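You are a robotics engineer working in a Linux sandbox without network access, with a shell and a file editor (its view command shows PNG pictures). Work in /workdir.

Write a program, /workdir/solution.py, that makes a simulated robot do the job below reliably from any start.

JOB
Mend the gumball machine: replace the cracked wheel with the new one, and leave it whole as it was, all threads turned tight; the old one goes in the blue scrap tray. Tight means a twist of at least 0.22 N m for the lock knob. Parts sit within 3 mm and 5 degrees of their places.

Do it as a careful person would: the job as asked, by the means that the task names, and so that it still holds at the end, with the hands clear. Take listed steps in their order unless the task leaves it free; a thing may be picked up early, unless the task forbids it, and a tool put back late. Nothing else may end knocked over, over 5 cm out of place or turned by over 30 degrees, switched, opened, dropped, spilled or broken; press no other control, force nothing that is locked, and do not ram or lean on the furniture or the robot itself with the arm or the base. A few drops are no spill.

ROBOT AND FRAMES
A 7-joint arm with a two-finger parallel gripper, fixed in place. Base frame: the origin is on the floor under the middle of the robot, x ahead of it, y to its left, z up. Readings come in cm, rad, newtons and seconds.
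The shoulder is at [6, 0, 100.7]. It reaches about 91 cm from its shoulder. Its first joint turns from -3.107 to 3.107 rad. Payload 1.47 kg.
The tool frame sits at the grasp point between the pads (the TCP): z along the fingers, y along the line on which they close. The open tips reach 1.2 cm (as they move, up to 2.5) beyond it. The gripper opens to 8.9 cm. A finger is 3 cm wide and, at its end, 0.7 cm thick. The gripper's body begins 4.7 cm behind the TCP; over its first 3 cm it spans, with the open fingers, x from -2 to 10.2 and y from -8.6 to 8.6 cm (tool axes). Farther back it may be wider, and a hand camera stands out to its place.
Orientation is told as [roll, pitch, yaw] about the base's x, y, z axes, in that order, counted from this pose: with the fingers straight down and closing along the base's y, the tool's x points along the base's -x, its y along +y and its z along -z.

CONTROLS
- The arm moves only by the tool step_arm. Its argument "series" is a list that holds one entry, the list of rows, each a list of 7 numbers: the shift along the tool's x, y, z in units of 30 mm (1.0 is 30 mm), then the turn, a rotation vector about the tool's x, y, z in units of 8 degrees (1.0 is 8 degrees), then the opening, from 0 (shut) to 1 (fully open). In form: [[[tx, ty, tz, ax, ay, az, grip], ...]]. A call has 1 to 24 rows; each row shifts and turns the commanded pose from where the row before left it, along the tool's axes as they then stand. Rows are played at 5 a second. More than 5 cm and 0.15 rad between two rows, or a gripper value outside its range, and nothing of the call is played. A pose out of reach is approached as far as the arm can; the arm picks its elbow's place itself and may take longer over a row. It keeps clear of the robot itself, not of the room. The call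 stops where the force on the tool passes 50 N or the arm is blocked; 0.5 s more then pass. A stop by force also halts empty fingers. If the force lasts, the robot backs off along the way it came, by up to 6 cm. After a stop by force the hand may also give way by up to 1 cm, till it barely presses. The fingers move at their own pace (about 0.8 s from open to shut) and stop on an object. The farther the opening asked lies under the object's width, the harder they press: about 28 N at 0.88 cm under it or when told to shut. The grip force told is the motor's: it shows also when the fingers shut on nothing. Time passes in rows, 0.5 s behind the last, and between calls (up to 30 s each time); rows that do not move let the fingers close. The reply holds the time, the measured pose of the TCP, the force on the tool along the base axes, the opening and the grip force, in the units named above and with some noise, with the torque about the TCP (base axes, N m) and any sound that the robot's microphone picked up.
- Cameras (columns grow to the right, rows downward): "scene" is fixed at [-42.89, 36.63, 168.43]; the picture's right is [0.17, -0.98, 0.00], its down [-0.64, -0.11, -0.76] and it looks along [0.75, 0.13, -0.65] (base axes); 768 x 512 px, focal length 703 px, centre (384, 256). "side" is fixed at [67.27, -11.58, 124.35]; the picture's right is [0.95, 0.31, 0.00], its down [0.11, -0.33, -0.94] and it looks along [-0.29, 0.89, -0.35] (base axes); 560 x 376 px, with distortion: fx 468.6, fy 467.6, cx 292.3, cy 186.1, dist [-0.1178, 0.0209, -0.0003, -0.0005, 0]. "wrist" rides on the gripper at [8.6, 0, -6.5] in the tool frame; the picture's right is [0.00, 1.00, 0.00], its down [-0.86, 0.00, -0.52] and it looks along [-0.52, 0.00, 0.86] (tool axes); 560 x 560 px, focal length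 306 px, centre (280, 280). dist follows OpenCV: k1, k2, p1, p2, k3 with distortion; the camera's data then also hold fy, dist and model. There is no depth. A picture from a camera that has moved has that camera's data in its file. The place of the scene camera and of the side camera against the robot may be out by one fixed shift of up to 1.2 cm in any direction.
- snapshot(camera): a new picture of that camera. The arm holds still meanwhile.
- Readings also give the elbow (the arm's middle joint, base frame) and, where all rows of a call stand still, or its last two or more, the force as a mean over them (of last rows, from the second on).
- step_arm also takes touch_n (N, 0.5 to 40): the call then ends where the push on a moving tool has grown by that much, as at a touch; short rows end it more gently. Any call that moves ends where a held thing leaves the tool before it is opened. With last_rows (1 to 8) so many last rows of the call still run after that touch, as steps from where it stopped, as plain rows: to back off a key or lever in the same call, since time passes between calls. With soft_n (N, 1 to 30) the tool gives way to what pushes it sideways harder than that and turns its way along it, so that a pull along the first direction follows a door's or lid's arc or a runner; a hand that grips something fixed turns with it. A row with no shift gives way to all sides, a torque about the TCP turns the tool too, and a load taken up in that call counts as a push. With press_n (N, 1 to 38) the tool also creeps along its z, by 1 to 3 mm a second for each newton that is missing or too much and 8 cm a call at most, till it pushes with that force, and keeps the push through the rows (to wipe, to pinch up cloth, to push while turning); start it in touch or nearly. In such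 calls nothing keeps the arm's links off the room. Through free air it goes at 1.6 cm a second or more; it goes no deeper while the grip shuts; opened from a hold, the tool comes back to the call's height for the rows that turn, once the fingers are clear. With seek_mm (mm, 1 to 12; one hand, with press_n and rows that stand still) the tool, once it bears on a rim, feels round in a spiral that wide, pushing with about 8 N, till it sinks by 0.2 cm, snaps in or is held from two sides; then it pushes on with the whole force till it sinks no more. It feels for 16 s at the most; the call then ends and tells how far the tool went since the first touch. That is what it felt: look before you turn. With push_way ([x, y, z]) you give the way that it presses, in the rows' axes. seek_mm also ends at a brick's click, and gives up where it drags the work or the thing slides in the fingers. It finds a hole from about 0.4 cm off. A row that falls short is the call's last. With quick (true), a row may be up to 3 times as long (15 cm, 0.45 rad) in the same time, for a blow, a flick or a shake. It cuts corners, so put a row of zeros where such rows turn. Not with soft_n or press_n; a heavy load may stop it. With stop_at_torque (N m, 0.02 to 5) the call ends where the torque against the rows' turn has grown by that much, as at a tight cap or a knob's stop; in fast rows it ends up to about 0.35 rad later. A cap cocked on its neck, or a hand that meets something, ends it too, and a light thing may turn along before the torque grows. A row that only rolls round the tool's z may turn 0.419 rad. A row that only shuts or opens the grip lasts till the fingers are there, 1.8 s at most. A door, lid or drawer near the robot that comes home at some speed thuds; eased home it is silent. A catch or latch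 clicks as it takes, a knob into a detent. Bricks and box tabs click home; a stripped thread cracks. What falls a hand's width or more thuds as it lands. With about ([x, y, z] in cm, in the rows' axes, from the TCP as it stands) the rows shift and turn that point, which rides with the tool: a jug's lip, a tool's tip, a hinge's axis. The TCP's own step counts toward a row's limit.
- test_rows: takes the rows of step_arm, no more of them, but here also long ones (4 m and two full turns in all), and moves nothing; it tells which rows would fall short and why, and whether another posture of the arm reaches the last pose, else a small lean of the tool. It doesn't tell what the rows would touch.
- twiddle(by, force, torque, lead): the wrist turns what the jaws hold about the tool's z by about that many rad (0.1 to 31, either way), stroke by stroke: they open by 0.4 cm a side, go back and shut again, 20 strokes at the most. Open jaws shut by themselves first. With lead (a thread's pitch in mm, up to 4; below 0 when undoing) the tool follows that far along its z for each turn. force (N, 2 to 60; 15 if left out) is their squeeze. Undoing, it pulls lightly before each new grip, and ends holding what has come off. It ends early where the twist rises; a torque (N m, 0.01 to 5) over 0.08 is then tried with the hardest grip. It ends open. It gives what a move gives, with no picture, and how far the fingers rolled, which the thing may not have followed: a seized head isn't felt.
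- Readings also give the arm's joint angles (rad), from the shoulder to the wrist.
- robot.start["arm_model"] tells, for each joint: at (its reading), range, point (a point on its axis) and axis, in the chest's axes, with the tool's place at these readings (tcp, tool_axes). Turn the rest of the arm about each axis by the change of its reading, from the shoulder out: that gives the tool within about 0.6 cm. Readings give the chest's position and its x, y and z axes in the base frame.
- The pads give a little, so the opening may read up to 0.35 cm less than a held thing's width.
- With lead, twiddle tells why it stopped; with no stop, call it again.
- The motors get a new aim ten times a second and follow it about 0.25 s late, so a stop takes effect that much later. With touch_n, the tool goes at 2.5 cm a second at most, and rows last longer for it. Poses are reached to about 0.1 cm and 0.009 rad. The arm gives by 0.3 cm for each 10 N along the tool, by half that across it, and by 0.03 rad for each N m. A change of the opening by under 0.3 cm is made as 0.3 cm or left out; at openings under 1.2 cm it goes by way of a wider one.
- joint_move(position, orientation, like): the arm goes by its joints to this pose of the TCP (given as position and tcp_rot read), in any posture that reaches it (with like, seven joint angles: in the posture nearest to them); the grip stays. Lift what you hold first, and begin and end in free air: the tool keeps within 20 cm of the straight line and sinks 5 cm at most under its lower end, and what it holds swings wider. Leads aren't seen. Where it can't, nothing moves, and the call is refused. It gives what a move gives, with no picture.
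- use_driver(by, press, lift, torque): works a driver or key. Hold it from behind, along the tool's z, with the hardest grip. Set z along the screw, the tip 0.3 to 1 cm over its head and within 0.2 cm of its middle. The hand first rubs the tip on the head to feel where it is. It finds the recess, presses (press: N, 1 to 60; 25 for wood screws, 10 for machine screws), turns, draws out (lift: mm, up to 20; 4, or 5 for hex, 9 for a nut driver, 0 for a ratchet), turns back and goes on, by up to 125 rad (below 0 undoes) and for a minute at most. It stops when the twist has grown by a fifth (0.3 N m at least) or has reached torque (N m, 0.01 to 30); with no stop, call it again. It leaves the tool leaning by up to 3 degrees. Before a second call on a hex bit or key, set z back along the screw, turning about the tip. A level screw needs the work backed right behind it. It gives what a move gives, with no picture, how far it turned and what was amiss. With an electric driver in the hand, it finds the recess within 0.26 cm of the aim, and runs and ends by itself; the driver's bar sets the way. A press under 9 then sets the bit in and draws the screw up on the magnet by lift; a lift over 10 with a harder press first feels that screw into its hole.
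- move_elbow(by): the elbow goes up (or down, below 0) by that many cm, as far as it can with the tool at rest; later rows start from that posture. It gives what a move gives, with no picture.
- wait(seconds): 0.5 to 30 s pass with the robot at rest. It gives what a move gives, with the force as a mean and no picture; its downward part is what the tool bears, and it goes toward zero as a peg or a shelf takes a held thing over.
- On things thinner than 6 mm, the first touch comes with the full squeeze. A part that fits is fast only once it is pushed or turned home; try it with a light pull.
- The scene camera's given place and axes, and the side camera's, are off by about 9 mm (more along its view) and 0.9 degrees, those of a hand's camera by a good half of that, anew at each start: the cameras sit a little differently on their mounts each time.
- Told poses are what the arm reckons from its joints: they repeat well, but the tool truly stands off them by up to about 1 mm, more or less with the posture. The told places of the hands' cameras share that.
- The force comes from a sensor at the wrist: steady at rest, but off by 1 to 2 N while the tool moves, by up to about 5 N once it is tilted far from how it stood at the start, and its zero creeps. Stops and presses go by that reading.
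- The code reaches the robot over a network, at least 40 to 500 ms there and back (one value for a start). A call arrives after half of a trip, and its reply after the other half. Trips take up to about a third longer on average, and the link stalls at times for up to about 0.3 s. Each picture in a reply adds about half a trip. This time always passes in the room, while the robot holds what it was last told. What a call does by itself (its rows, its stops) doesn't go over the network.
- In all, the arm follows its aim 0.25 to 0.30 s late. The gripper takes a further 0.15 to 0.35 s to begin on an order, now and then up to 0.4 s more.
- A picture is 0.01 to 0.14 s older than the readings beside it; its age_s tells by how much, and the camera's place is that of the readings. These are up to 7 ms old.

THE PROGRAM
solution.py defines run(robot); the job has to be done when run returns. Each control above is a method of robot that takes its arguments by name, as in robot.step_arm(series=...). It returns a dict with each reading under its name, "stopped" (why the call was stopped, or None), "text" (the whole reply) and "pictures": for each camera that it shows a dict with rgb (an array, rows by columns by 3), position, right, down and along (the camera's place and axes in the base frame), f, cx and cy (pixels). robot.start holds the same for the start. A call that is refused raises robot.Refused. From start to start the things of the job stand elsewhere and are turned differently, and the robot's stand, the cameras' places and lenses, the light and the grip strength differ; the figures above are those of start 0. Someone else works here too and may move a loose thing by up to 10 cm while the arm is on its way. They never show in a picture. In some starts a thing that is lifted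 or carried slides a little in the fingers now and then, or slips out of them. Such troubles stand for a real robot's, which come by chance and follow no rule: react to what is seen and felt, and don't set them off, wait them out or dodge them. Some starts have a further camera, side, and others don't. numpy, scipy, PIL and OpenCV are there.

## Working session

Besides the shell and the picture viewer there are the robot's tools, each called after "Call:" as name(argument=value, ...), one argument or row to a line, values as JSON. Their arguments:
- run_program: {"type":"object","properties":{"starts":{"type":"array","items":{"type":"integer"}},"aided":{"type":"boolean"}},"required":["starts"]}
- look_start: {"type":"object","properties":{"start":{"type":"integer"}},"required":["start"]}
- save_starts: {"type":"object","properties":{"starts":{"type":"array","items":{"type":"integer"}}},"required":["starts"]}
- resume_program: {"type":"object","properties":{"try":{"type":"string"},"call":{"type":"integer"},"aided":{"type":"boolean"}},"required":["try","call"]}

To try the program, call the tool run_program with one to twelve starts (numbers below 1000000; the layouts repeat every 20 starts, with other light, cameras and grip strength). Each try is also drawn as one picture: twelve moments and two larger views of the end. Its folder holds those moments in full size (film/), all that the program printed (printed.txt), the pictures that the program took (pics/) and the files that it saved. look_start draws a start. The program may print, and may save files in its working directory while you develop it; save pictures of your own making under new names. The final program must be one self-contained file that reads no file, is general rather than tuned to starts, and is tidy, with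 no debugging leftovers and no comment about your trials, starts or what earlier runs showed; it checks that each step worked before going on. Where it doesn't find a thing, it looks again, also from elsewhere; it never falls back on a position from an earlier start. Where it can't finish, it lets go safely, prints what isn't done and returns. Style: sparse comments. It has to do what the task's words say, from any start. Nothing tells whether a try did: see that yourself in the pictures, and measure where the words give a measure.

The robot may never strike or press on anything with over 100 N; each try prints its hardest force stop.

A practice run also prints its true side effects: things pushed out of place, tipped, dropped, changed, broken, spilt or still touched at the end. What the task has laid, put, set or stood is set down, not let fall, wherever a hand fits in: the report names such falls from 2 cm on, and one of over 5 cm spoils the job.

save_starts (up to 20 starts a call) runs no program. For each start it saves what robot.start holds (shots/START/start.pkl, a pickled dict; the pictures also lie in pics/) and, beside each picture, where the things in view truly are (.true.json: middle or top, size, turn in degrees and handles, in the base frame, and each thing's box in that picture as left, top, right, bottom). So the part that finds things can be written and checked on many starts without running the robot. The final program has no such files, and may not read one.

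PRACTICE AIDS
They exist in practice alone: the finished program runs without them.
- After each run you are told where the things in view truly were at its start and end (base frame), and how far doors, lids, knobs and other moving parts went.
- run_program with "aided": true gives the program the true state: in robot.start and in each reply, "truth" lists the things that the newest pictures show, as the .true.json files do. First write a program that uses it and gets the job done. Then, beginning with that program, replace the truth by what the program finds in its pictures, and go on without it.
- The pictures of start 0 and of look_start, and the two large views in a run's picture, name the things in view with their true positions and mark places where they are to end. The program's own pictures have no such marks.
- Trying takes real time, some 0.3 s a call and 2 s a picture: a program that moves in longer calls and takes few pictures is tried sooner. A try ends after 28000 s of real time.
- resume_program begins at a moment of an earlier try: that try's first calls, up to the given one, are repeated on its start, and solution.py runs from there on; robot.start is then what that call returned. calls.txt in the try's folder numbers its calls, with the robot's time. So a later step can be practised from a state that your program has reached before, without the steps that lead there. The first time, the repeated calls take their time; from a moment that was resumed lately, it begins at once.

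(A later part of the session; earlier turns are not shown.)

```bash
cd /workdir && wc -l src/*.py && cat src/a_head.py src/b_parts.py
```

```text
  104 src/a_head.py
   81 src/b_parts.py
  288 src/c_vision.py
  108 src/d_arm.py
   63 src/e_table.py
  572 src/f_job.py
 1216 total
"""Mend the gumball machine: strip it down to the wheel, swap that, and build it up again.

Lengths are in cm. A part's own frame has its origin in the middle of its underside.
"""
from dataclasses import dataclass, field

import cv2
import numpy as np
from scipy.optimize import least_squares
from scipy.spatial.transform import Rotation

UP = np.array([0.0, 0.0, 1.0])
FINGERS_DOWN = np.diag([-1.0, 1.0, -1.0])
SHOULDER = np.array([6.0, 0.0, 100.7])
USUAL_TABLE = 74.0
FULL_OPENING = 8.9


class Trouble(Exception):
    """A step did not work."""


def length(v):
    return np.linalg.norm(v, axis=-1)


def unit(v):
    return v / (length(v)[..., None] + 1e-12)


def turn(vector):
    return Rotation.from_rotvec(vector).as_matrix()


def turn_vector(matrix):
    return Rotation.from_matrix(matrix).as_rotvec()


def wrap(angle, period=2 * np.pi):
    return (angle + period / 2) % period - period / 2


def radial(angle):
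    return np.stack([np.cos(angle), np.sin(angle), np.zeros_like(angle)], -1)


def bearing(v):
    return np.arctan2(v[..., 1], v[..., 0])


def apart(a, b):
    """Distance as seen from above."""
    return length((a - b)[..., :2])


def righting(axis):
    """The least turn that stands this axis upright."""
    return turn(unit(np.cross(axis, UP)) * np.arccos(np.clip(axis[2], -1, 1)))


def lattice(middle, radius, step, rise=0.0):
    """Places within a radius of the middle, and up to a rise above and below it."""
    across = np.arange(-int(radius / step), int(radius / step) + 1) * step
    heights = np.arange(-int(rise / step), int(rise / step) + 1) * step
    offsets = np.stack(np.meshgrid(across, across, heights), -1).reshape(-1, 3)
    return middle + offsets[length(offsets[:, :2]) <= radius]


def fingertip(width):
    """How far the fingertips reach beyond the TCP at this opening."""
    return np.interp(width, [0, 2, 3.5, 5.1, 7, 8.9], [2.55, 2.55, 2.46, 2.27, 1.85, 1.21])


@dataclass
class Pose:
    """Where a thing is, and how well the pictures bear that out."""
    place: np.ndarray
    axes: np.ndarray = field(default_factory=lambda: np.eye(3))
    score: float = 0.0

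    def moved(self, step):
        return Pose(self.place + step[:3], turn(step[3:6]) @ self.axes)

    def shifted(self, shift):
        return Pose(self.place + shift, self.axes)

    def carry(self, points):
        return points @ self.axes.T + self.place

    def inverse(self):
        return Pose(-self.place @ self.axes, self.axes.T)

    def __matmul__(self, other):
        return Pose(self.carry(other.place), self.axes @ other.axes)

    @property
    def yaw(self):
        return float(bearing(righting(self.axes[:, 2]) @ self.axes[:, 0]))

    @property
    def lean(self):
        return float(np.arccos(np.clip(self.axes[2, 2], -1, 1)))


# ---------------------------------------------------------------- the parts

@dataclass
class Shape:
    """A round body: profiles and sharp rims of (r, z), solid tubes (outer r, inner r, z, z), and holes."""
    profiles: list
    rims: list
    solids: list
    holes: tuple = None

    def plus(self, other, height):
        return Shape(self.profiles + [[(r, z + height) for r, z in line] for line in other.profiles],
                     self.rims + [(r, z + height) for r, z in other.rims],
                     self.solids + [(a, b, c + height, d + height) for a, b, c, d in other.solids])

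    def plain(self):
        return Shape(self.profiles, self.rims, self.solids)


def disc_with_hub(radius, thick, hub, top, holes):
    return Shape([[(radius, 0), (radius, thick)], [(hub, thick), (hub, top)]],
                 [(radius, 0), (radius, thick), (hub, top), (0.3, top)],
                 [(radius, 0, 0, thick), (hub, 0, thick - 0.1, top)], (*holes, thick))


RIM, ROD_TOP = 7.4, 19.4
BODY = Shape([[(5.76, 0.05), (5.76, 0.6), (5.14, 1.5), (4.74, 2.7), (4.61, 3.9), (4.58, 5.1), (4.58, RIM)],
              [(0.26, 8.6), (0.26, ROD_TOP - 0.1)]],
             [(5.76, 0.05), (4.58, RIM), (4.18, RIM)],
             [(5.76, 0, 0, 0.6), (5.4, 0, 0, 1.1), (5.14, 0, 0, 1.5), (4.92, 0, 0, 2.1), (4.74, 0, 0, 2.7),
              (4.58, 0, 0, 4.6), (4.58, 4.18, 4.5, RIM)])
WHEEL = disc_with_hub(3.5, 0.69, 1.09, 1.98, (3, 2.3, 0.82))
BAFFLE = disc_with_hub(3.99, 0.3, 0.87, 1.7, (4, 2.2, 0.93))
GLOBE = Shape([[(r * np.cos(a), 4.27 + r * np.sin(a)) for a in np.linspace(-0.7, 1.05, 15)] for r in (5.27, 4.99)]
              + [[(2.59, 8.9), (2.59, 9.78)]], [(2.59, 9.78), (2.28, 9.78), (3.96, 0), (3.72, 0)], [])
LID = Shape([[(2.96, 0), (2.96, 0.6), (2.85, 0.8), (2.6, 0.92), (1.24, 1.2)], [(1.24, 1.2), (1.24, 2.08)]],
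            [(2.96, 0), (1.24, 2.08), (0.3, 2.08)],
            [(2.96, 0, 0, 0.6), (2.6, 0, 0, 0.92), (1.24, 0, 0.8, 2.08)])
KNOB = Shape([[(1.34, 0.38), (1.34, 1.69)]], [(1.34, 0.38), (1.34, 1.69)], [(1.34, 0, 0.38, 1.69)])


@dataclass(eq=False)
class Part:
    """A loose part. The fingers take it by a hub, with the hand tilted so that the rod can pass it."""
    name: str
    shape: Shape
    radius: float
    height: float
    seat: float
    hub: float
    opening: float
    tilt: float
    hold: tuple
    pose: Pose = None
    seated: bool = True
    home_yaw: float = 0.0

    @property
    def period(self):
        return 2 * np.pi / self.shape.holes[0] if self.shape.holes else 2 * np.pi

    def grip(self, place, yaw):
        """The hand's pose for taking the part at a place."""
        return Pose(place + self.hold[0] * radial(yaw) + self.hold[1] * UP, hand_axes(yaw, self.tilt))


def hand_axes(yaw, tilt):
    """The fingers point down and, by the tilt, forward along the yaw; the camera is behind them."""
    return turn(yaw * UP) @ turn([0, -tilt, 0]) @ FINGERS_DOWN


def list_parts():
    wheel = (WHEEL, 3.5, 2.0, 4.6, 2.16, 3.3, 0.663, (-0.66, 3.73))
    return [Part("lock knob", KNOB, 1.4, 2.0, 18.4, 2.67, 4.4, 0.0, (0.0, 2.8)),
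            Part("lid", LID, 3.0, 2.1, 16.3, 2.5, 4.2, 0.26, (-0.15, 4.08)),
            Part("globe", GLOBE, 5.3, 9.8, 7.0, 5.15, 7.0, 0.35, (-0.45, 11.3)),
            Part("baffle plate", BAFFLE, 4.0, 1.7, 6.7, 1.77, 3.2, 0.663, (-0.66, 3.36)),
            Part("cracked wheel", *wheel),
            Part("new wheel", *wheel, seated=False)]
```

```bash
cd /workdir && cat src/d_arm.py src/e_table.py
```

```text
# ---------------------------------------------------------------- the arm

class Arm:
    def __init__(self, robot):
        self.robot, self.mount = robot, np.zeros(6)
        self.note(robot.start)
        self.aim, self.opening = self.pose, min(self.width, FULL_OPENING)

    def note(self, reply):
        axes = Rotation.from_euler("xyz", reply["tcp_rot"]).as_matrix() @ FINGERS_DOWN
        self.pose = Pose(np.array(reply["position"], float), axes)
        self.width, self.joints, self.stopped = reply["width"], reply["joint angles"], reply["stopped"]
        self.force, self.twist = np.array(reply["contact_force"], float), reply["moment"][2]

    def use(self, control, **arguments):
        """Call a control that leaves the hand at a pose of its own choosing."""
        self.note(getattr(self.robot, control)(**arguments))
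        self.aim = self.pose

    def play(self, rows, **options):
        grip = float(self.opening / FULL_OPENING)
        self.note(self.robot.step_arm(series=[[[*map(float, row), grip] for row in rows]], **options))

    def line(self, goal, step=4.0, swing=0.13, **options):
        """Go straight to a pose; tells whether the hand got there."""
        shift, spin = goal.place - self.aim.place, turn_vector(self.aim.axes.T @ goal.axes)
        count = int(max(1, np.ceil(length(shift) / step), np.ceil(length(spin) / swing)))
        rows = [np.r_[shift @ self.aim.axes @ turn(spin * k / count) / 3, np.degrees(spin) / 8] / count
                for k in range(count)]
        for first in range(0, count, 24):
            self.play(rows[first:first + 24], **options)
            if self.stopped:
                break
        miss, skew = self.pose.place - goal.place, turn_vector(self.pose.axes @ goal.axes.T)
        if self.stopped or length(miss) > 0.35 or length(skew) > 0.03:
            self.aim = self.pose
            return not self.stopped and length(miss) < 0.8 and length(skew) < 0.06
        self.aim = goal.moved(np.r_[miss * min(0.5, length(shift) / 30), skew * min(0.5, length(spin))])
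        return True

    def to_height(self, z, step=2.5, **options):
        return self.line(self.aim.shifted((z - self.aim.place[2]) * UP), step, **options)

    def roll(self, angle, swing):
        """Turn about the fingers' axis, clockwise as seen from behind them."""
        count = int(min(24, np.ceil(abs(angle) / swing + 1e-6)))
        self.play([(0, 0, 0, 0, 0, np.degrees(angle) / 8 / count)] * count)
        self.aim = self.pose if self.stopped else Pose(self.aim.place, self.aim.axes @ turn(angle * UP))

    def rest(self, rows=2, **options):
        self.play(np.zeros((rows, 6)), **options)

    def jaws(self, opening):
        self.opening = opening
        self.rest()

    def feel_for_hole(self):
        self.rest(4, press_n=3, seek_mm=4, push_way=[float(x) for x in -self.pose.axes[2]])
        self.aim = self.pose

    def look(self):
        self.rest()
        return View(self.robot.snapshot(camera="wrist")["pictures"]["wrist"], self.mount, self.pose, self.width)

    def look_from_afar(self):
        return View(self.robot.snapshot(camera="scene")["pictures"]["scene"])


EASY_REACH, FULL_REACH, LEAST_REACH = 60.5, 63.4, 23.0


def stretch(places, axes):
    """How far the wrist stands from the shoulder."""
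    way = places - 24.7 * axes[:, 2] - SHOULDER
    along = way @ axes[:, 2]
    return np.hypot(along, np.sqrt((way ** 2).sum(-1) - along ** 2) - 7.6)


def within_reach(pose):
    """The pose, with the hand leaning back toward the shoulder if need be."""
    hinge = np.cross(radial(bearing(pose.place - SHOULDER)), UP)
    for lean in np.arange(0, 0.7, 0.03):
        axes = turn(lean * hinge) @ pose.axes
        if stretch(pose.place, axes) < EASY_REACH:
            break
    return Pose(pose.place, axes)


def looking_at(point, distance, elevation, swing, tilt):
    """The hand's pose with its camera at a distance from a point, swung round from the shoulder's side."""
    yaw = bearing(point - SHOULDER) - swing
    eye = point + distance * (np.sin(elevation) * UP - np.cos(elevation) * radial(yaw))
    axes = hand_axes(yaw, tilt)
    return Pose(eye - axes @ (8.6, 0, -6.5), axes)


def hand_balls(width):
    """Balls (x, y, z, r) that cover the hand, in the tool's frame."""
    tip, half = fingertip(width), width / 2
    balls = [(0, 0, -16, 4.2), (0, 0, -21, 4.5), (0, 0, -26, 6.0), (9, 0, -8, 2.0), (5.5, 0, -10, 2.3),
             (-3.8, 0, -10, 2.4)]
    for side in (-1, 1):
        balls += [(x, side * (half + 0.3), tip - 0.6, 0.65) for x in (-1, 0, 1)]
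        balls += [(0, side * (half + 0.4), tip - 2.4, 1.5), (0, side * (half + 1.2), tip - 5, 1.7),
                  (0, side * (half + 2.6), -6, 1.9), (0, side * 2.4, -7.3, 2.8), (0, side * 1.5, -11.5, 3.9)]
    return np.array(balls)


# ---------------------------------------------------------------- room on the table

def gap(points, radii, columns):
    """The least room between balls, along the last axis but one, and columns (x, y, top, r)."""
    if not len(columns):
        return np.full(points.shape[:-2], 99.0)
    aside = np.maximum(apart(points[..., None, :], columns[:, :3]) - columns[:, 3], 0)
    above = np.maximum(points[..., 2:] - columns[:, 2], 0)
    return (np.hypot(aside, above).min(-1) - radii).min(-1)


class Table:
    """A map of where the table top is bare."""
    STEP, HALF, TALLEST = 0.5, 110, 27.0

    def __init__(self, middle):
        self.middle = middle
        across = np.arange(-self.HALF, self.HALF + 1) * self.STEP
        self.cells = middle + np.stack(np.meshgrid(across, across, [0.0]), -1)[:, :, 0]
        self.bare = np.zeros(self.cells.shape[:2], bool)
        self.margins = self.walls = np.zeros(self.bare.shape, np.float32)

    def add(self, view, columns):
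        """Take in the plain stretches that have the colour of the table round the machine, and join it."""
        seen = view.sees(self.cells) & (length(self.cells - view.eye) < 75)
        for x, y, top, radius in columns:
            foot = np.array([x, y, self.middle[2]])
            tube = (radius + 0.3, 0, 0, top - foot[2] + 0.3)
            seen[seen] = ~hidden(self.cells[seen] - foot, view.eye - foot, [tube])
        uv = view.project(self.cells)
        colours = sample(view.smooth, uv) + 1
        light = colours.mean(-1)
        steepness = sample(cv2.dilate(view.steepness, np.ones((5, 5))), uv)
        plain = seen & (steepness < 2.2 * view.grain + 0.012 * light)
        seeds = plain & (self.bare | (apart(self.cells, self.middle) < 10.5))
        if seeds.sum() < 20:
            return
        tint = colours / light[..., None]
        plain &= (light > 0.5 * np.median(light[seeds])) & (length(tint - np.median(tint[seeds], 0)) < 0.2)
        plain = cv2.morphologyEx(plain.astype(np.uint8), cv2.MORPH_OPEN, np.ones((5, 5)))
        labels = cv2.connectedComponents(plain, connectivity=4)[1]
        votes = np.bincount(labels[seeds], minlength=labels.max() + 1)
        self.bare |= (votes[labels] >= 15) & (labels > 0)

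    def finish(self, columns):
        """Known things may leave; whatever else lies beyond the machine is taken to be tall."""
        under = (apart(self.cells[..., None, :], columns[:, :3]) < columns[:, 3] + 1.5).any(-1)
        top = cv2.morphologyEx((self.bare | under).astype(np.uint8), cv2.MORPH_CLOSE, np.ones((5, 5)))
        beyond = (self.cells - self.middle) @ radial(bearing(self.middle - SHOULDER)) > 8
        self.margins, self.walls = (self.STEP * cv2.distanceTransform(free, cv2.DIST_L2, 5)
                                    for free in (top, top | ~beyond))

    def read(self, layer, points):
        return sample(layer, (points - self.middle)[..., :2] / self.STEP + self.HALF)

    def wall_gap(self, points, radii):
        above = np.maximum(points[..., 2] - self.middle[2] - self.TALLEST, 0)
        return (np.hypot(self.read(self.walls, points), above) - radii).min(-1)

    def spots(self, radius):
        return self.cells[::2, ::2][self.margins[::2, ::2] > radius]
```

```bash
cd /workdir && cat src/f_job.py
```

```text
# ---------------------------------------------------------------- the job

SEEN = 0.42
CRUISE = 12.0
TRAY_FLOOR = 0.4
# The hand's yaw, counted back from the bearing of its place; the last joint's stop lies near zero.
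SWINGS = np.radians(np.arange(15, 116, 5))
# Views of the machine: distance, elevation, swing and tilt.
SURVEY = [(38, 1.05, 0.4, 0.1), (32, 1.1, 1.9, 0.0), (25, 0.6, 1.75, 0.6), (25, 0.5, 0.5, 0.66), (24, 1.15, 0.9, 0.05)]


class Slipped(Trouble):
    """The part has left the fingers."""


class Job:
    def __init__(self, robot):
        self.robot, self.arm = robot, Arm(robot)
        self.parts = list_parts()
        self.knob, self.lid, self.globe, self.baffle, self.old, self.new = self.parts
        self.machine = self.tray = self.table = None
        self.held = self.hold = None

    # What stands where.

    def on_machine(self, height):
        return self.machine.place + height * UP

    def machine_shape(self):
        shape = BODY
        for part in (self.lid, self.knob):
            if part.seated:
                shape = shape.plus(part.shape, part.seat)
        return shape

    def columns(self, skip=()):
        """The known things as upright columns (x, y, top, r)."""
        columns = [(*self.on_machine(RIM), 7.5), (*self.on_machine(ROD_TOP), 0.3)]
        if self.tray:
            corners = self.tray.carry(5.0 * radial(np.pi / 4 * np.arange(1, 8, 2)) + 2.2 * UP)
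            columns += [(*corner, 3.0) for corner in corners] + [(*self.tray.carry(2.2 * UP), 6.0)]
        for part in self.parts:
            if part is not self.held and part not in skip and (part.seated or part.pose):
                foot = self.on_machine(part.seat) if part.seated else part.pose.place
                columns.append((*(foot + part.height * UP), part.radius))
        return np.array(columns)

    def note_machine(self, view):
        """Measure the machine anew in a picture; tells whether it was there."""
        for radius in (1.0, 13.0):
            pose = search_near(view, self.machine_shape(), self.machine.place, radius)
            if pose.score > SEEN:
                self.machine = pose
                return True
        return False

    def note_part(self, view, part, radius):
        """Measure a part on the table anew, within a radius of where it was."""
        middle = np.r_[part.pose.place[:2], self.machine.place[2]]
        places = lattice(middle, radius, view.step_at(middle))
        places = places[gap(places[:, None], part.radius - 2.5, self.columns([part])) > 0]
        pose = search(view, part.shape, places, axes=turn(part.pose.yaw * UP))
        if pose.score > SEEN:
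            part.pose = pose
        return pose.score > SEEN

    def note_tray(self, view):
        tray = find_tray(view, self.machine.place[2], self.tray.place, 22)
        self.tray = tray or self.tray
        return tray is not None

    def note_hold(self, view):
        """Measure how the held part sits: between the pads it can slide, mostly downward, and pitch."""
        part, hand = self.held, self.arm.pose
        was = hand @ self.hold
        x, y, z = hand.axes.T
        lever = was.place - hand.carry((0.6, 0, 2.0))
        freedom = np.array([[*(0.15 * x), 0, 0, 0], [*(0.2 * z), 0, 0, 0], [*(0.08 * y), 0, 0, 0],
                            [*np.cross(0.02 * y, lever), *(0.02 * y)], [0, 0, 0, *(0.01 * np.cross(y, UP))],
                            [0, 0, 0, *(0.05 * was.axes[:, 2])]])

        def worth(pose):
            slide = pose.carry(part.height * UP) - was.carry(part.height * UP)
            return (pose.score - 0.12 * abs(slide[2]) - 0.3 * length(slide[:2])
                    - 0.5 * length(pose.axes[:, 2] - was.axes[:, 2]))

        poses = [fit([view], part.shape, was, freedom)]
        if poses[0].score < 0.6:
            slides = lattice(np.zeros(3), 0.4, 0.08) @ (x, z, y)
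            for pitch in (0, -3, 3, -6, 6, -10, 10, -15, 15):
                start = was.moved(pitch * freedom[3])
                poses += [search(view, part.shape, start.place + slides - drop * UP, freedom, start.axes, 1)
                          for drop in (0.3, 0.9)]
        best = max(poses, key=worth)
        if best.score > 0.6 * SEEN:
            self.hold = hand.inverse() @ best

    def hunt(self, name, near, notice):
        """Look down on the table from one place after another, till a thing is noticed."""
        ring = self.machine.place + 17 * radial(bearing(self.machine.place - SHOULDER) + np.radians([90, 150, 230, 40]))
        for point, swing in [(near, 0.5), (near, 1.6), *zip(ring, (0.5, 1.0, 0.5, 1.4))]:
            if notice(self.view_from(looking_at(np.r_[point[:2], self.machine.place[2]], 38, 1.05, swing, 0.1))):
                return
        if not notice(self.arm.look_from_afar()):
            raise Trouble(f"the {name} is not to be seen")

    # Choosing poses and ways.

    def merit(self, part, places, yaw, columns, lift):
        """How well the hand can take or leave a part at places; below -5 it cannot."""
        grip, balls = part.grip(np.zeros(3), yaw), hand_balls(part.opening)
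        points = places[..., None, :] + grip.carry(balls[:, :3])
        room = gap(points, balls[:, 3], columns)
        low, high = (stretch(places + grip.place + rise * UP, grip.axes) for rise in (0, lift))
        swing = wrap(bearing(places - SHOULDER) - yaw)
        return (np.minimum(room, 2.5) + 0.3 * np.minimum(self.table.wall_gap(points, balls[:, 3]), 2.5)
                - 0.3 * np.maximum(high - EASY_REACH + 2, 0) - 0.15 * np.maximum(LEAST_REACH + 6 - low, 0)
                - 0.4 * np.abs(swing - (0.7 if part.tilt else 1.6))
                - 20 * ((room < 0.3) | (high > FULL_REACH) | (low < LEAST_REACH)
                        | (swing < SWINGS[0] - 0.04) | (swing > SWINGS[-1] + 0.04)))

    def yaws_at(self, part, place, phase=None):
        """The yaws for the hand at a place on the table or, with None, on the machine, and their merits."""
        if place is None:
            place, lift = self.on_machine(part.seat), ROD_TOP + 1 - part.seat
            columns = self.columns([other for other in self.parts if other.seated or other is part])[2:]
        else:
            lift, columns = 5.0, self.columns([part])
            if part is self.old:
                columns = columns[apart(columns[:, :3], self.tray.place) > 5.1]
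        yaws = bearing(place - SHOULDER) - SWINGS
        if phase is not None:
            yaws += wrap(phase - yaws[0], SWINGS[1] - SWINGS[0])
        return yaws, np.array([self.merit(part, place, yaw, columns, lift) for yaw in yaws])

    def askew(self, part, yaw):
        """The cost of leaving a part turned otherwise than it was."""
        weight = 0 if part is self.knob else 12 if part.shape.holes else 1
        return weight * np.minimum(np.abs(wrap(yaw - part.home_yaw, part.period)), 0.3)

    def best_yaw(self, part, yaws, merits):
        if merits.max() < -10:
            raise Trouble(f"there is no room for the hand at the {part.name}")
        return yaws[merits.argmax()]

    def plan_spots(self):
        """Spots and yaws for the parts still to be laid aside, which leave room for the work in between."""
        work = []
        for part, place in ((self.globe, None), (self.old, None), (self.old, self.tray.place),
                            (self.new, self.new.pose.place)):
            yaws, merits = self.yaws_at(part, place)
            work.append((part, part.grip(self.on_machine(part.seat) if place is None else place, yaws[merits.argmax()])))
        columns, plan = self.columns(), {}
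        for part in (self.globe, self.baffle, self.lid, self.knob):
            if not part.seated and part is not self.held:
                continue
            spots = self.table.spots(part.radius + 0.8)
            spots = spots[gap(spots[:, None], part.radius, columns) > 1.0]
            if not len(spots):
                continue
            worth = (np.minimum(gap(spots[:, None], part.radius, columns), 3) * 0.6
                     + np.minimum(self.table.read(self.table.margins, spots) - part.radius, 4) * 0.6
                     - 0.04 * apart(spots, self.machine.place))
            for other, hand in work:
                balls = hand_balls(other.opening)
                room = [gap(hand.carry(balls[:, :3]), balls[:, 3], np.r_[spot + part.height * UP, part.radius][None])
                        for spot in spots]
                worth += 1.5 * np.minimum(np.array(room) - 2.5, 0)
            yaws = np.radians(np.arange(-90, 90, 10))
            merits = np.array([worth + self.merit(part, spots, yaw, columns, 5.0) for yaw in yaws])
            k, j = np.unravel_index(merits.argmax(), merits.shape)
            if merits[k, j] > -10:
                plan[part] = spots[j], yaws[k]
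                columns = np.vstack([columns, np.r_[spots[j] + part.height * UP, part.radius]])
                work.append((part, part.grip(spots[j], yaws[k])))
        return plan

    def room_at(self, hand, columns):
        balls = hand_balls(max(self.arm.width, self.arm.opening))
        room = gap(hand.carry(balls[:, :3]), balls[:, 3], columns)
        if self.held:
            pose = hand @ self.hold
            under = pose.place - self.held.radius * np.sin(pose.lean) * UP
            room = min(room, gap(under[None], 0, columns + (0, 0, 0, self.held.radius)))
        return float(room)

    def move(self, goal, step=4.0):
        if not self.arm.line(goal, min(step, 2.5) if self.held else step):
            self.check_grip()
            raise Trouble(f"the arm did not get where it should ({self.arm.stopped})")

    def travel(self, goal):
        """Go up, across and down, no higher than it takes to clear the things on the table."""
        start, columns = self.arm.aim, self.columns()
        need = min(2.5, self.room_at(start, columns) - 0.1, self.room_at(goal, columns) - 0.1)
        for height in min(start.place[2], goal.place[2]) + np.arange(0, 30, 1.0):
            a, b = (end if end.place[2] >= height - 0.01 else within_reach(end.shifted((height - end.place[2]) * UP))
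                    for end in (start, goal))
            way = np.r_[b.place - a.place, turn_vector(b.axes @ a.axes.T)]
            if all(self.room_at(a.moved(t * way), columns) >= need for t in np.linspace(0, 1, 40)):
                break
        for pose in ([a] if a is not start else []) + [b] + ([goal] if b is not goal else []):
            self.move(pose)

    def view_from(self, hand):
        while self.room_at(within_reach(hand), self.columns()) < 0.9:
            hand = hand.shifted(0.5 * UP)
        self.travel(within_reach(hand))
        return self.arm.look()

    def carrying(self, place, yaw):
        """The hand's pose that has the held part upright at a place."""
        axes = hand_axes(yaw, self.held.tilt)
        axes = righting(axes @ self.hold.axes[:, 2]) @ axes
        return Pose(place - axes @ self.hold.place, axes)

    def view_machine(self, part, yaw):
        """Look at the machine from just above its top, with the hand turned as for a part."""
        for back in (9 * part.tilt, 9 * part.tilt + 6):
            place = self.on_machine(ROD_TOP + 1.2) - back * radial(yaw)
            if self.held:
                view = self.view_from(self.carrying(place, yaw))
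            else:
                view = self.view_from(Pose(place + 5.5 * UP, hand_axes(yaw, part.tilt)))
            if self.note_machine(view):
                return view
        self.hunt("machine", self.machine.place, self.note_machine)
        return self.view_machine(part, yaw)

    # Finding everything.

    def sight_machine(self):
        """A first place for the machine, with the hand's camera above it."""
        arm, shape = self.arm, self.machine_shape()
        afar = View(self.robot.start["pictures"]["scene"])
        for sweep in (0.8, 0.3, 1.3, -0.2):
            guess = find_machine(afar, shape, [USUAL_TABLE], 0.35)
            point = guess.place if guess.score > 0.3 else SHOULDER * (1, 1, 0) + 55 * radial(sweep) + USUAL_TABLE * UP
            hand = within_reach(looking_at(point + 9 * UP, *SURVEY[0]))
            try:
                arm.use("joint_move", position=hand.place.tolist(),
                        orientation=Rotation.from_matrix(hand.axes @ FINGERS_DOWN).as_euler("xyz").tolist(),
                        like=[float(bearing(point - SHOULDER)), 0.0, 0.0, 1.6, 0.0, 1.6, SURVEY[0][2] - np.pi])
            except self.robot.Refused:
                self.move(hand)
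            view = arm.look()
            self.machine = find_machine(view, shape, USUAL_TABLE + np.arange(-3, 3.1, 0.3), 0.22)
            if self.machine.score > SEEN:
                return afar, view
            afar = arm.look_from_afar()
        raise Trouble("the machine is not to be seen")

    def survey(self):
        shape = self.machine_shape()
        afar, first = self.sight_machine()
        views, sightings, extra = [], [], []
        for k, spec in enumerate(SURVEY):
            view = self.view_from(looking_at(self.on_machine(9), *spec)) if k else first
            pose = fit([view], shape, search_near(view, shape, self.machine.place, 2.0, 1.6), FREE)
            extra.append(view)
            if pose.score > 0.8 * SEEN:
                views.append(view)
                sightings.append(pose)
        if len(views) < 4:
            raise Trouble("the machine could not be measured")
        self.machine = calibrate(views, sightings, shape, self.arm.mount)
        self.machine.axes = np.eye(3)

        def notice_tray(view):
            self.tray = find_tray(view, self.machine.place[2], self.machine.place, 50)
            return self.tray is not None

        if not notice_tray(afar):
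            self.hunt("blue tray", self.machine.place, notice_tray)
        between = (self.machine.place + 2 * self.tray.place) / 3
        behind = self.machine.place + 12 * unit(self.machine.place - between)
        extra.append(self.view_from(looking_at(behind + 6 * radial(bearing(behind - SHOULDER)), 38, 1.05, 0.4, 0.1)))
        extra.append(self.view_from(looking_at(between, 42, 1.05, 0.4, 0.1)))
        self.note_tray(extra[-1])
        self.new.pose = Pose(between)
        if not self.note_part(extra[-1], self.new, 30):
            self.hunt("new wheel", between, lambda view: self.note_part(view, self.new, 40))
        self.table = Table(self.machine.place)
        for view in extra:
            view.aim(self.arm.mount)
            self.table.add(view, self.columns())
        self.table.finish(self.columns())

    # Taking and leaving parts.

    def check_grip(self):
        if self.held and self.arm.width < 0.5 * self.held.hub:
            part, self.held = self.held, None
            part.pose = self.arm.pose @ self.hold
            raise Slipped(f"the {part.name} slipped out of the fingers")

    def reach_for(self, part):
        """Bring the open fingers round a part's hub."""
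        arm = self.arm
        arm.opening = part.opening
        for _ in range(5):
            if part.seated:
                yaw = self.best_yaw(part, *self.yaws_at(part, None))
                view = self.view_machine(part, yaw)
                part.pose = Pose(self.on_machine(part.seat), part.pose.axes if part.pose else np.eye(3))
                if part.shape.holes:
                    part.pose.axes = self.see_seated(view, part).axes
                top = self.on_machine(ROD_TOP + 2.5) - 2 * part.tilt * radial(yaw)
                if part is not self.knob:
                    top = part.grip(self.on_machine(0), yaw).place * (1, 1, 0) + (top[2] + 2.5) * UP
                    self.travel(within_reach(Pose(top, hand_axes(yaw, part.tilt))))
            else:
                yaws, merits = self.yaws_at(part, part.pose.place)
                ends, end_merits = self.yaws_at(part, None)
                merits += (end_merits - self.askew(part, part.pose.yaw + ends - yaws[:, None])).max(1)
                yaw, was = self.best_yaw(part, yaws, merits), part.pose.place
                high = part.grip(was + max(CRUISE - part.hold[1] + 3, 4) * UP - 6 * part.tilt * radial(yaw), yaw)
                view = self.view_from(high)
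                if not (self.note_part(view, part, 1.0) or self.note_part(view, part, 13)):
                    self.hunt(part.name, was, lambda view: self.note_part(view, part, 35))
                    continue
                if apart(was, part.pose.place) > 1.5:
                    continue
                self.travel(within_reach(part.grip(part.pose.place + 4.5 * UP, yaw)))
                if not self.note_part(arm.look(), part, 0.6):
                    continue
            grip = part.grip(part.pose.place, yaw)
            self.move(grip.shifted(min(2.0, FULL_REACH - stretch(grip.place, grip.axes) + 1) * UP), 2.5)
            if arm.line(grip, 0.5, touch_n=5):
                return
            self.withdraw(part)
        raise Trouble(f"the fingers did not get round the {part.name}")

    def see_seated(self, view, part):
        """The pose of a part on the machine, as the picture has it."""
        shape = Shape(part.shape.profiles, part.shape.rims, part.shape.solids
                      + [(a, b, low - part.seat, high - part.seat) for a, b, low, high in BODY.solids[-1:]],
                      part.shape.holes)
        return search(view, shape, lattice(self.on_machine(part.seat), 0.15, 0.1, 0.6), UPRIGHT)

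    def withdraw(self, part):
        """Rise straight off a part, with the fingers open."""
        clear = self.on_machine(ROD_TOP + 5.2)[2] if part.seated else self.arm.aim.place[2] + 4.5
        self.move(self.arm.aim.shifted(1.0 * UP), 1.0)
        self.move(within_reach(self.arm.aim.shifted((clear - self.arm.aim.place[2]) * UP)), 2.5)

    def grasp(self, part):
        self.arm.jaws(0.0)
        if abs(self.arm.width - part.hub) > 0.3:
            self.arm.jaws(part.opening)
            return False
        hold = self.arm.pose.inverse() @ part.pose
        self.held, self.hold = part, Pose(hold.place * (1, 0, 1), hold.axes)
        return True

    def slide(self, z):
        """Go straight up or down to a height, and give way where the rod pushes sideways."""
        arm = self.arm
        free = arm.force
        for _ in range(6):
            if arm.to_height(z, 0.5, touch_n=5) or abs(arm.pose.place[2] - z) < 0.25:
                return True
            self.check_grip()
            arm.rest()
            push = arm.force - free
            arm.line(arm.pose.shifted(np.clip(0.02 * push, -0.15, 0.15)), 0.2)
        return False

    def take(self, part):
        for _ in range(3):
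            self.reach_for(part)
            if self.grasp(part):
                break
            self.withdraw(part)
        else:
            raise Trouble(f"the {part.name} could not be gripped")
        if part.seated:
            part.home_yaw = part.pose.yaw
            if not self.slide(self.arm.aim.place[2] + ROD_TOP + 1.2 - part.seat):
                raise Trouble(f"the {part.name} sticks on the rod")
            part.seated = False
        else:
            self.move(self.arm.aim.shifted(3 * UP), 1.0)
        self.check_grip()

    def release(self):
        part, self.held = self.held, None
        part.pose = self.arm.pose @ self.hold
        self.arm.jaws(part.opening)
        self.withdraw(part)

    def set_down(self, place, yaw):
        """Stand the held part at a place; tells whether it came down as far as that."""
        arm = self.arm
        self.travel(within_reach(self.carrying(place + 4.5 * UP, yaw)))
        self.note_hold(arm.look())
        self.check_grip()
        goal = self.carrying(place, yaw)
        arm.line(goal.shifted(2.6 * UP), 1.0)
        for _ in range(3):
            arm.line(goal.shifted(-0.3 * UP), 0.25, touch_n=2.5)
            self.check_grip()
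            if arm.pose.place[2] < goal.place[2] + 0.2:
                self.release()
                return True
        self.move(goal.shifted(4.5 * UP), 1.0)
        return False

    def lay_aside(self, part):
        for _ in range(4):
            plan = self.plan_spots()
            if part not in plan:
                break
            spot, yaw = plan[part]
            if self.set_down(spot, yaw):
                if not self.note_part(self.arm.look(), part, 0.6):
                    self.hunt(part.name, spot, lambda view: self.note_part(view, part, 35))
                return
            self.table.margins[apart(self.table.cells, spot) < part.radius + 2] = 0
        raise Trouble(f"there is no room to lay the {part.name} aside")

    def scrap(self, part):
        for _ in range(4):
            yaw, was = self.best_yaw(part, *self.yaws_at(part, self.tray.place)), self.tray.place
            view = self.view_from(self.carrying(was + CRUISE * UP - 7 * radial(yaw), yaw))
            if not self.note_tray(view):
                self.hunt("blue tray", was, self.note_tray)
            elif apart(was, self.tray.place) < 2 and self.set_down(self.tray.place + TRAY_FLOOR * UP, yaw):
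                return
        raise Trouble(f"the {part.name} could not be laid in the tray")

    def thread(self, part, yaw):
        """Get the held part's bore over the end of the rod."""
        arm = self.arm
        mouth = ROD_TOP - (0.5 if part is self.lid else 0)
        depth = 0.3 if part is self.knob else 0.7
        for attempt in range(5):
            self.travel(within_reach(self.carrying(self.on_machine(ROD_TOP + 1.0), yaw)))
            view = arm.look()
            self.check_grip()
            self.note_hold(view)
            self.move(self.carrying(self.on_machine(mouth + 0.3), yaw), 0.5)
            end = arm.aim.place[2] - 0.3 - depth
            if not arm.to_height(end, 0.05, touch_n=1.5) and attempt:
                arm.feel_for_hole()
            self.check_grip()
            if arm.pose.place[2] < end + 0.5 * depth:
                return
            self.move(arm.aim.shifted(1.0 * UP), 0.5)
            if attempt:
                self.view_machine(part, yaw)
        raise Trouble(f"the {part.name} does not go on the rod")

    def put_on(self, part):
        arm = self.arm
        phase = part.home_yaw - Pose(np.zeros(3), hand_axes(0.0, part.tilt) @ self.hold.axes).yaw
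        yaws, merits = self.yaws_at(part, None, phase)
        yaw = self.best_yaw(part, yaws, merits - self.askew(part, part.home_yaw + yaws - phase))
        self.note_hold(self.view_machine(part, yaw))
        self.check_grip()
        if part is self.globe:
            self.travel(within_reach(self.carrying(self.on_machine(ROD_TOP + 1.0), yaw)))
            self.move(self.carrying(self.on_machine(ROD_TOP - 4), yaw))
            self.move(self.carrying(self.on_machine(RIM + 2), yaw))
            view = arm.look()
            self.note_hold(view)
            self.move(self.carrying(self.on_machine(RIM + 0.4), yaw), 0.5)
        else:
            self.thread(part, yaw)
        part.seated = True
        if part is self.knob:
            arm.to_height(arm.aim.place[2] - 0.4, 0.05, touch_n=2)
            return
        home = self.carrying(self.on_machine(part.seat), yaw).place[2]
        if not self.slide(home + 0.6) or not (arm.to_height(home - 0.15, 0.1, touch_n=3) or arm.pose.place[2] < home + 0.15):
            arm.feel_for_hole()
        self.check_grip()
        if arm.pose.place[2] > home + 0.25:
            raise Trouble(f"the {part.name} does not go down to its seat")
        self.release()
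        part.pose = self.see_seated(self.view_machine(part, yaw), part)

    # The lock knob.

    def centre_on_knob(self, wrist=-1.4, deeper=0.0):
        """With the fingers open, roll the wrist back and stand upright over the rod again."""
        arm = self.arm
        arm.opening = self.knob.opening
        arm.roll(wrist - arm.joints[6], 0.3)
        yaw = Pose(arm.pose.place, arm.pose.axes @ FINGERS_DOWN).yaw
        self.move(Pose(np.r_[self.machine.place[:2], arm.aim.place[2] - deeper], hand_axes(yaw, 0.0)), 0.5)

    def unscrew(self, knob):
        arm = self.arm
        self.reach_for(knob)
        for _ in range(7):
            arm.use("twiddle", by=-13.5, force=30, lead=-1)
            if arm.width > knob.hub + 0.3:
                self.centre_on_knob()
            rise = min(0.6, arm.pose.place[2] - self.on_machine(knob.seat + knob.hold[1])[2])
            knob.pose = Pose(self.on_machine(knob.seat + rise))
            if not self.grasp(knob):
                raise Trouble("the lock knob could not be gripped")
            start = arm.aim
            if arm.line(start.shifted(1.0 * UP), 0.1, touch_n=5) and arm.width > 0.5 * knob.hub:
                knob.seated = False
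                self.move(within_reach(arm.aim.shifted(1.2 * UP)), 0.5)
                return
            self.held = None
            arm.jaws(knob.opening)
            self.move(start, 0.5)
        raise Trouble("the lock knob does not come off")

    def tighten(self):
        arm, self.held = self.arm, None
        for _ in range(6):
            arm.use("twiddle", by=13.5, force=20, lead=1, torque=0.3)
            seized = arm.stopped
            self.centre_on_knob()
            if seized:
                break
        grip = self.on_machine(self.knob.seat + self.knob.hold[1])[2]
        for deeper in (0.6, 0.0, 0.6, 0.0):
            self.centre_on_knob(-2.0, arm.aim.place[2] - grip + deeper)
            slack = arm.twist
            arm.jaws(0.0)
            arm.roll(1.6, 0.07)
            twists = []
            for _ in range(12):
                arm.roll(0.07, 0.08)
                twists.append(arm.twist - slack)
            arm.jaws(self.knob.opening)
            if not deeper and max(twists) > 0.26:
                break
        self.centre_on_knob()
        self.withdraw(self.knob)
        if max(twists) < 0.23:
            raise Trouble("the lock knob is not tight")

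    # The whole job.

    def shift(self, part, fetch, leave):
        for _ in range(4):
            try:
                fetch(part)
                return leave(part)
            except Slipped as trouble:
                print(trouble)
                part.seated, fetch = False, self.take
                self.hunt(part.name, part.pose.place, lambda view: self.note_part(view, part, 35))
        raise Trouble(f"the {part.name} keeps slipping")

    def mend(self):
        self.survey()
        self.shift(self.knob, self.unscrew, self.lay_aside)
        for part in (self.lid, self.globe, self.baffle):
            self.shift(part, self.take, self.lay_aside)
        self.shift(self.old, self.take, self.scrap)
        self.new.home_yaw = self.old.home_yaw
        for part in (self.new, self.baffle, self.globe, self.lid, self.knob):
            self.shift(part, self.take, self.put_on)
        self.tighten()
        self.view_from(looking_at(self.on_machine(9), *SURVEY[0]))


def run(robot):
    job = Job(robot)
    try:
        job.mend()
        print("The machine is mended.")
    except Trouble as trouble:
        print("Not done:", trouble)
```

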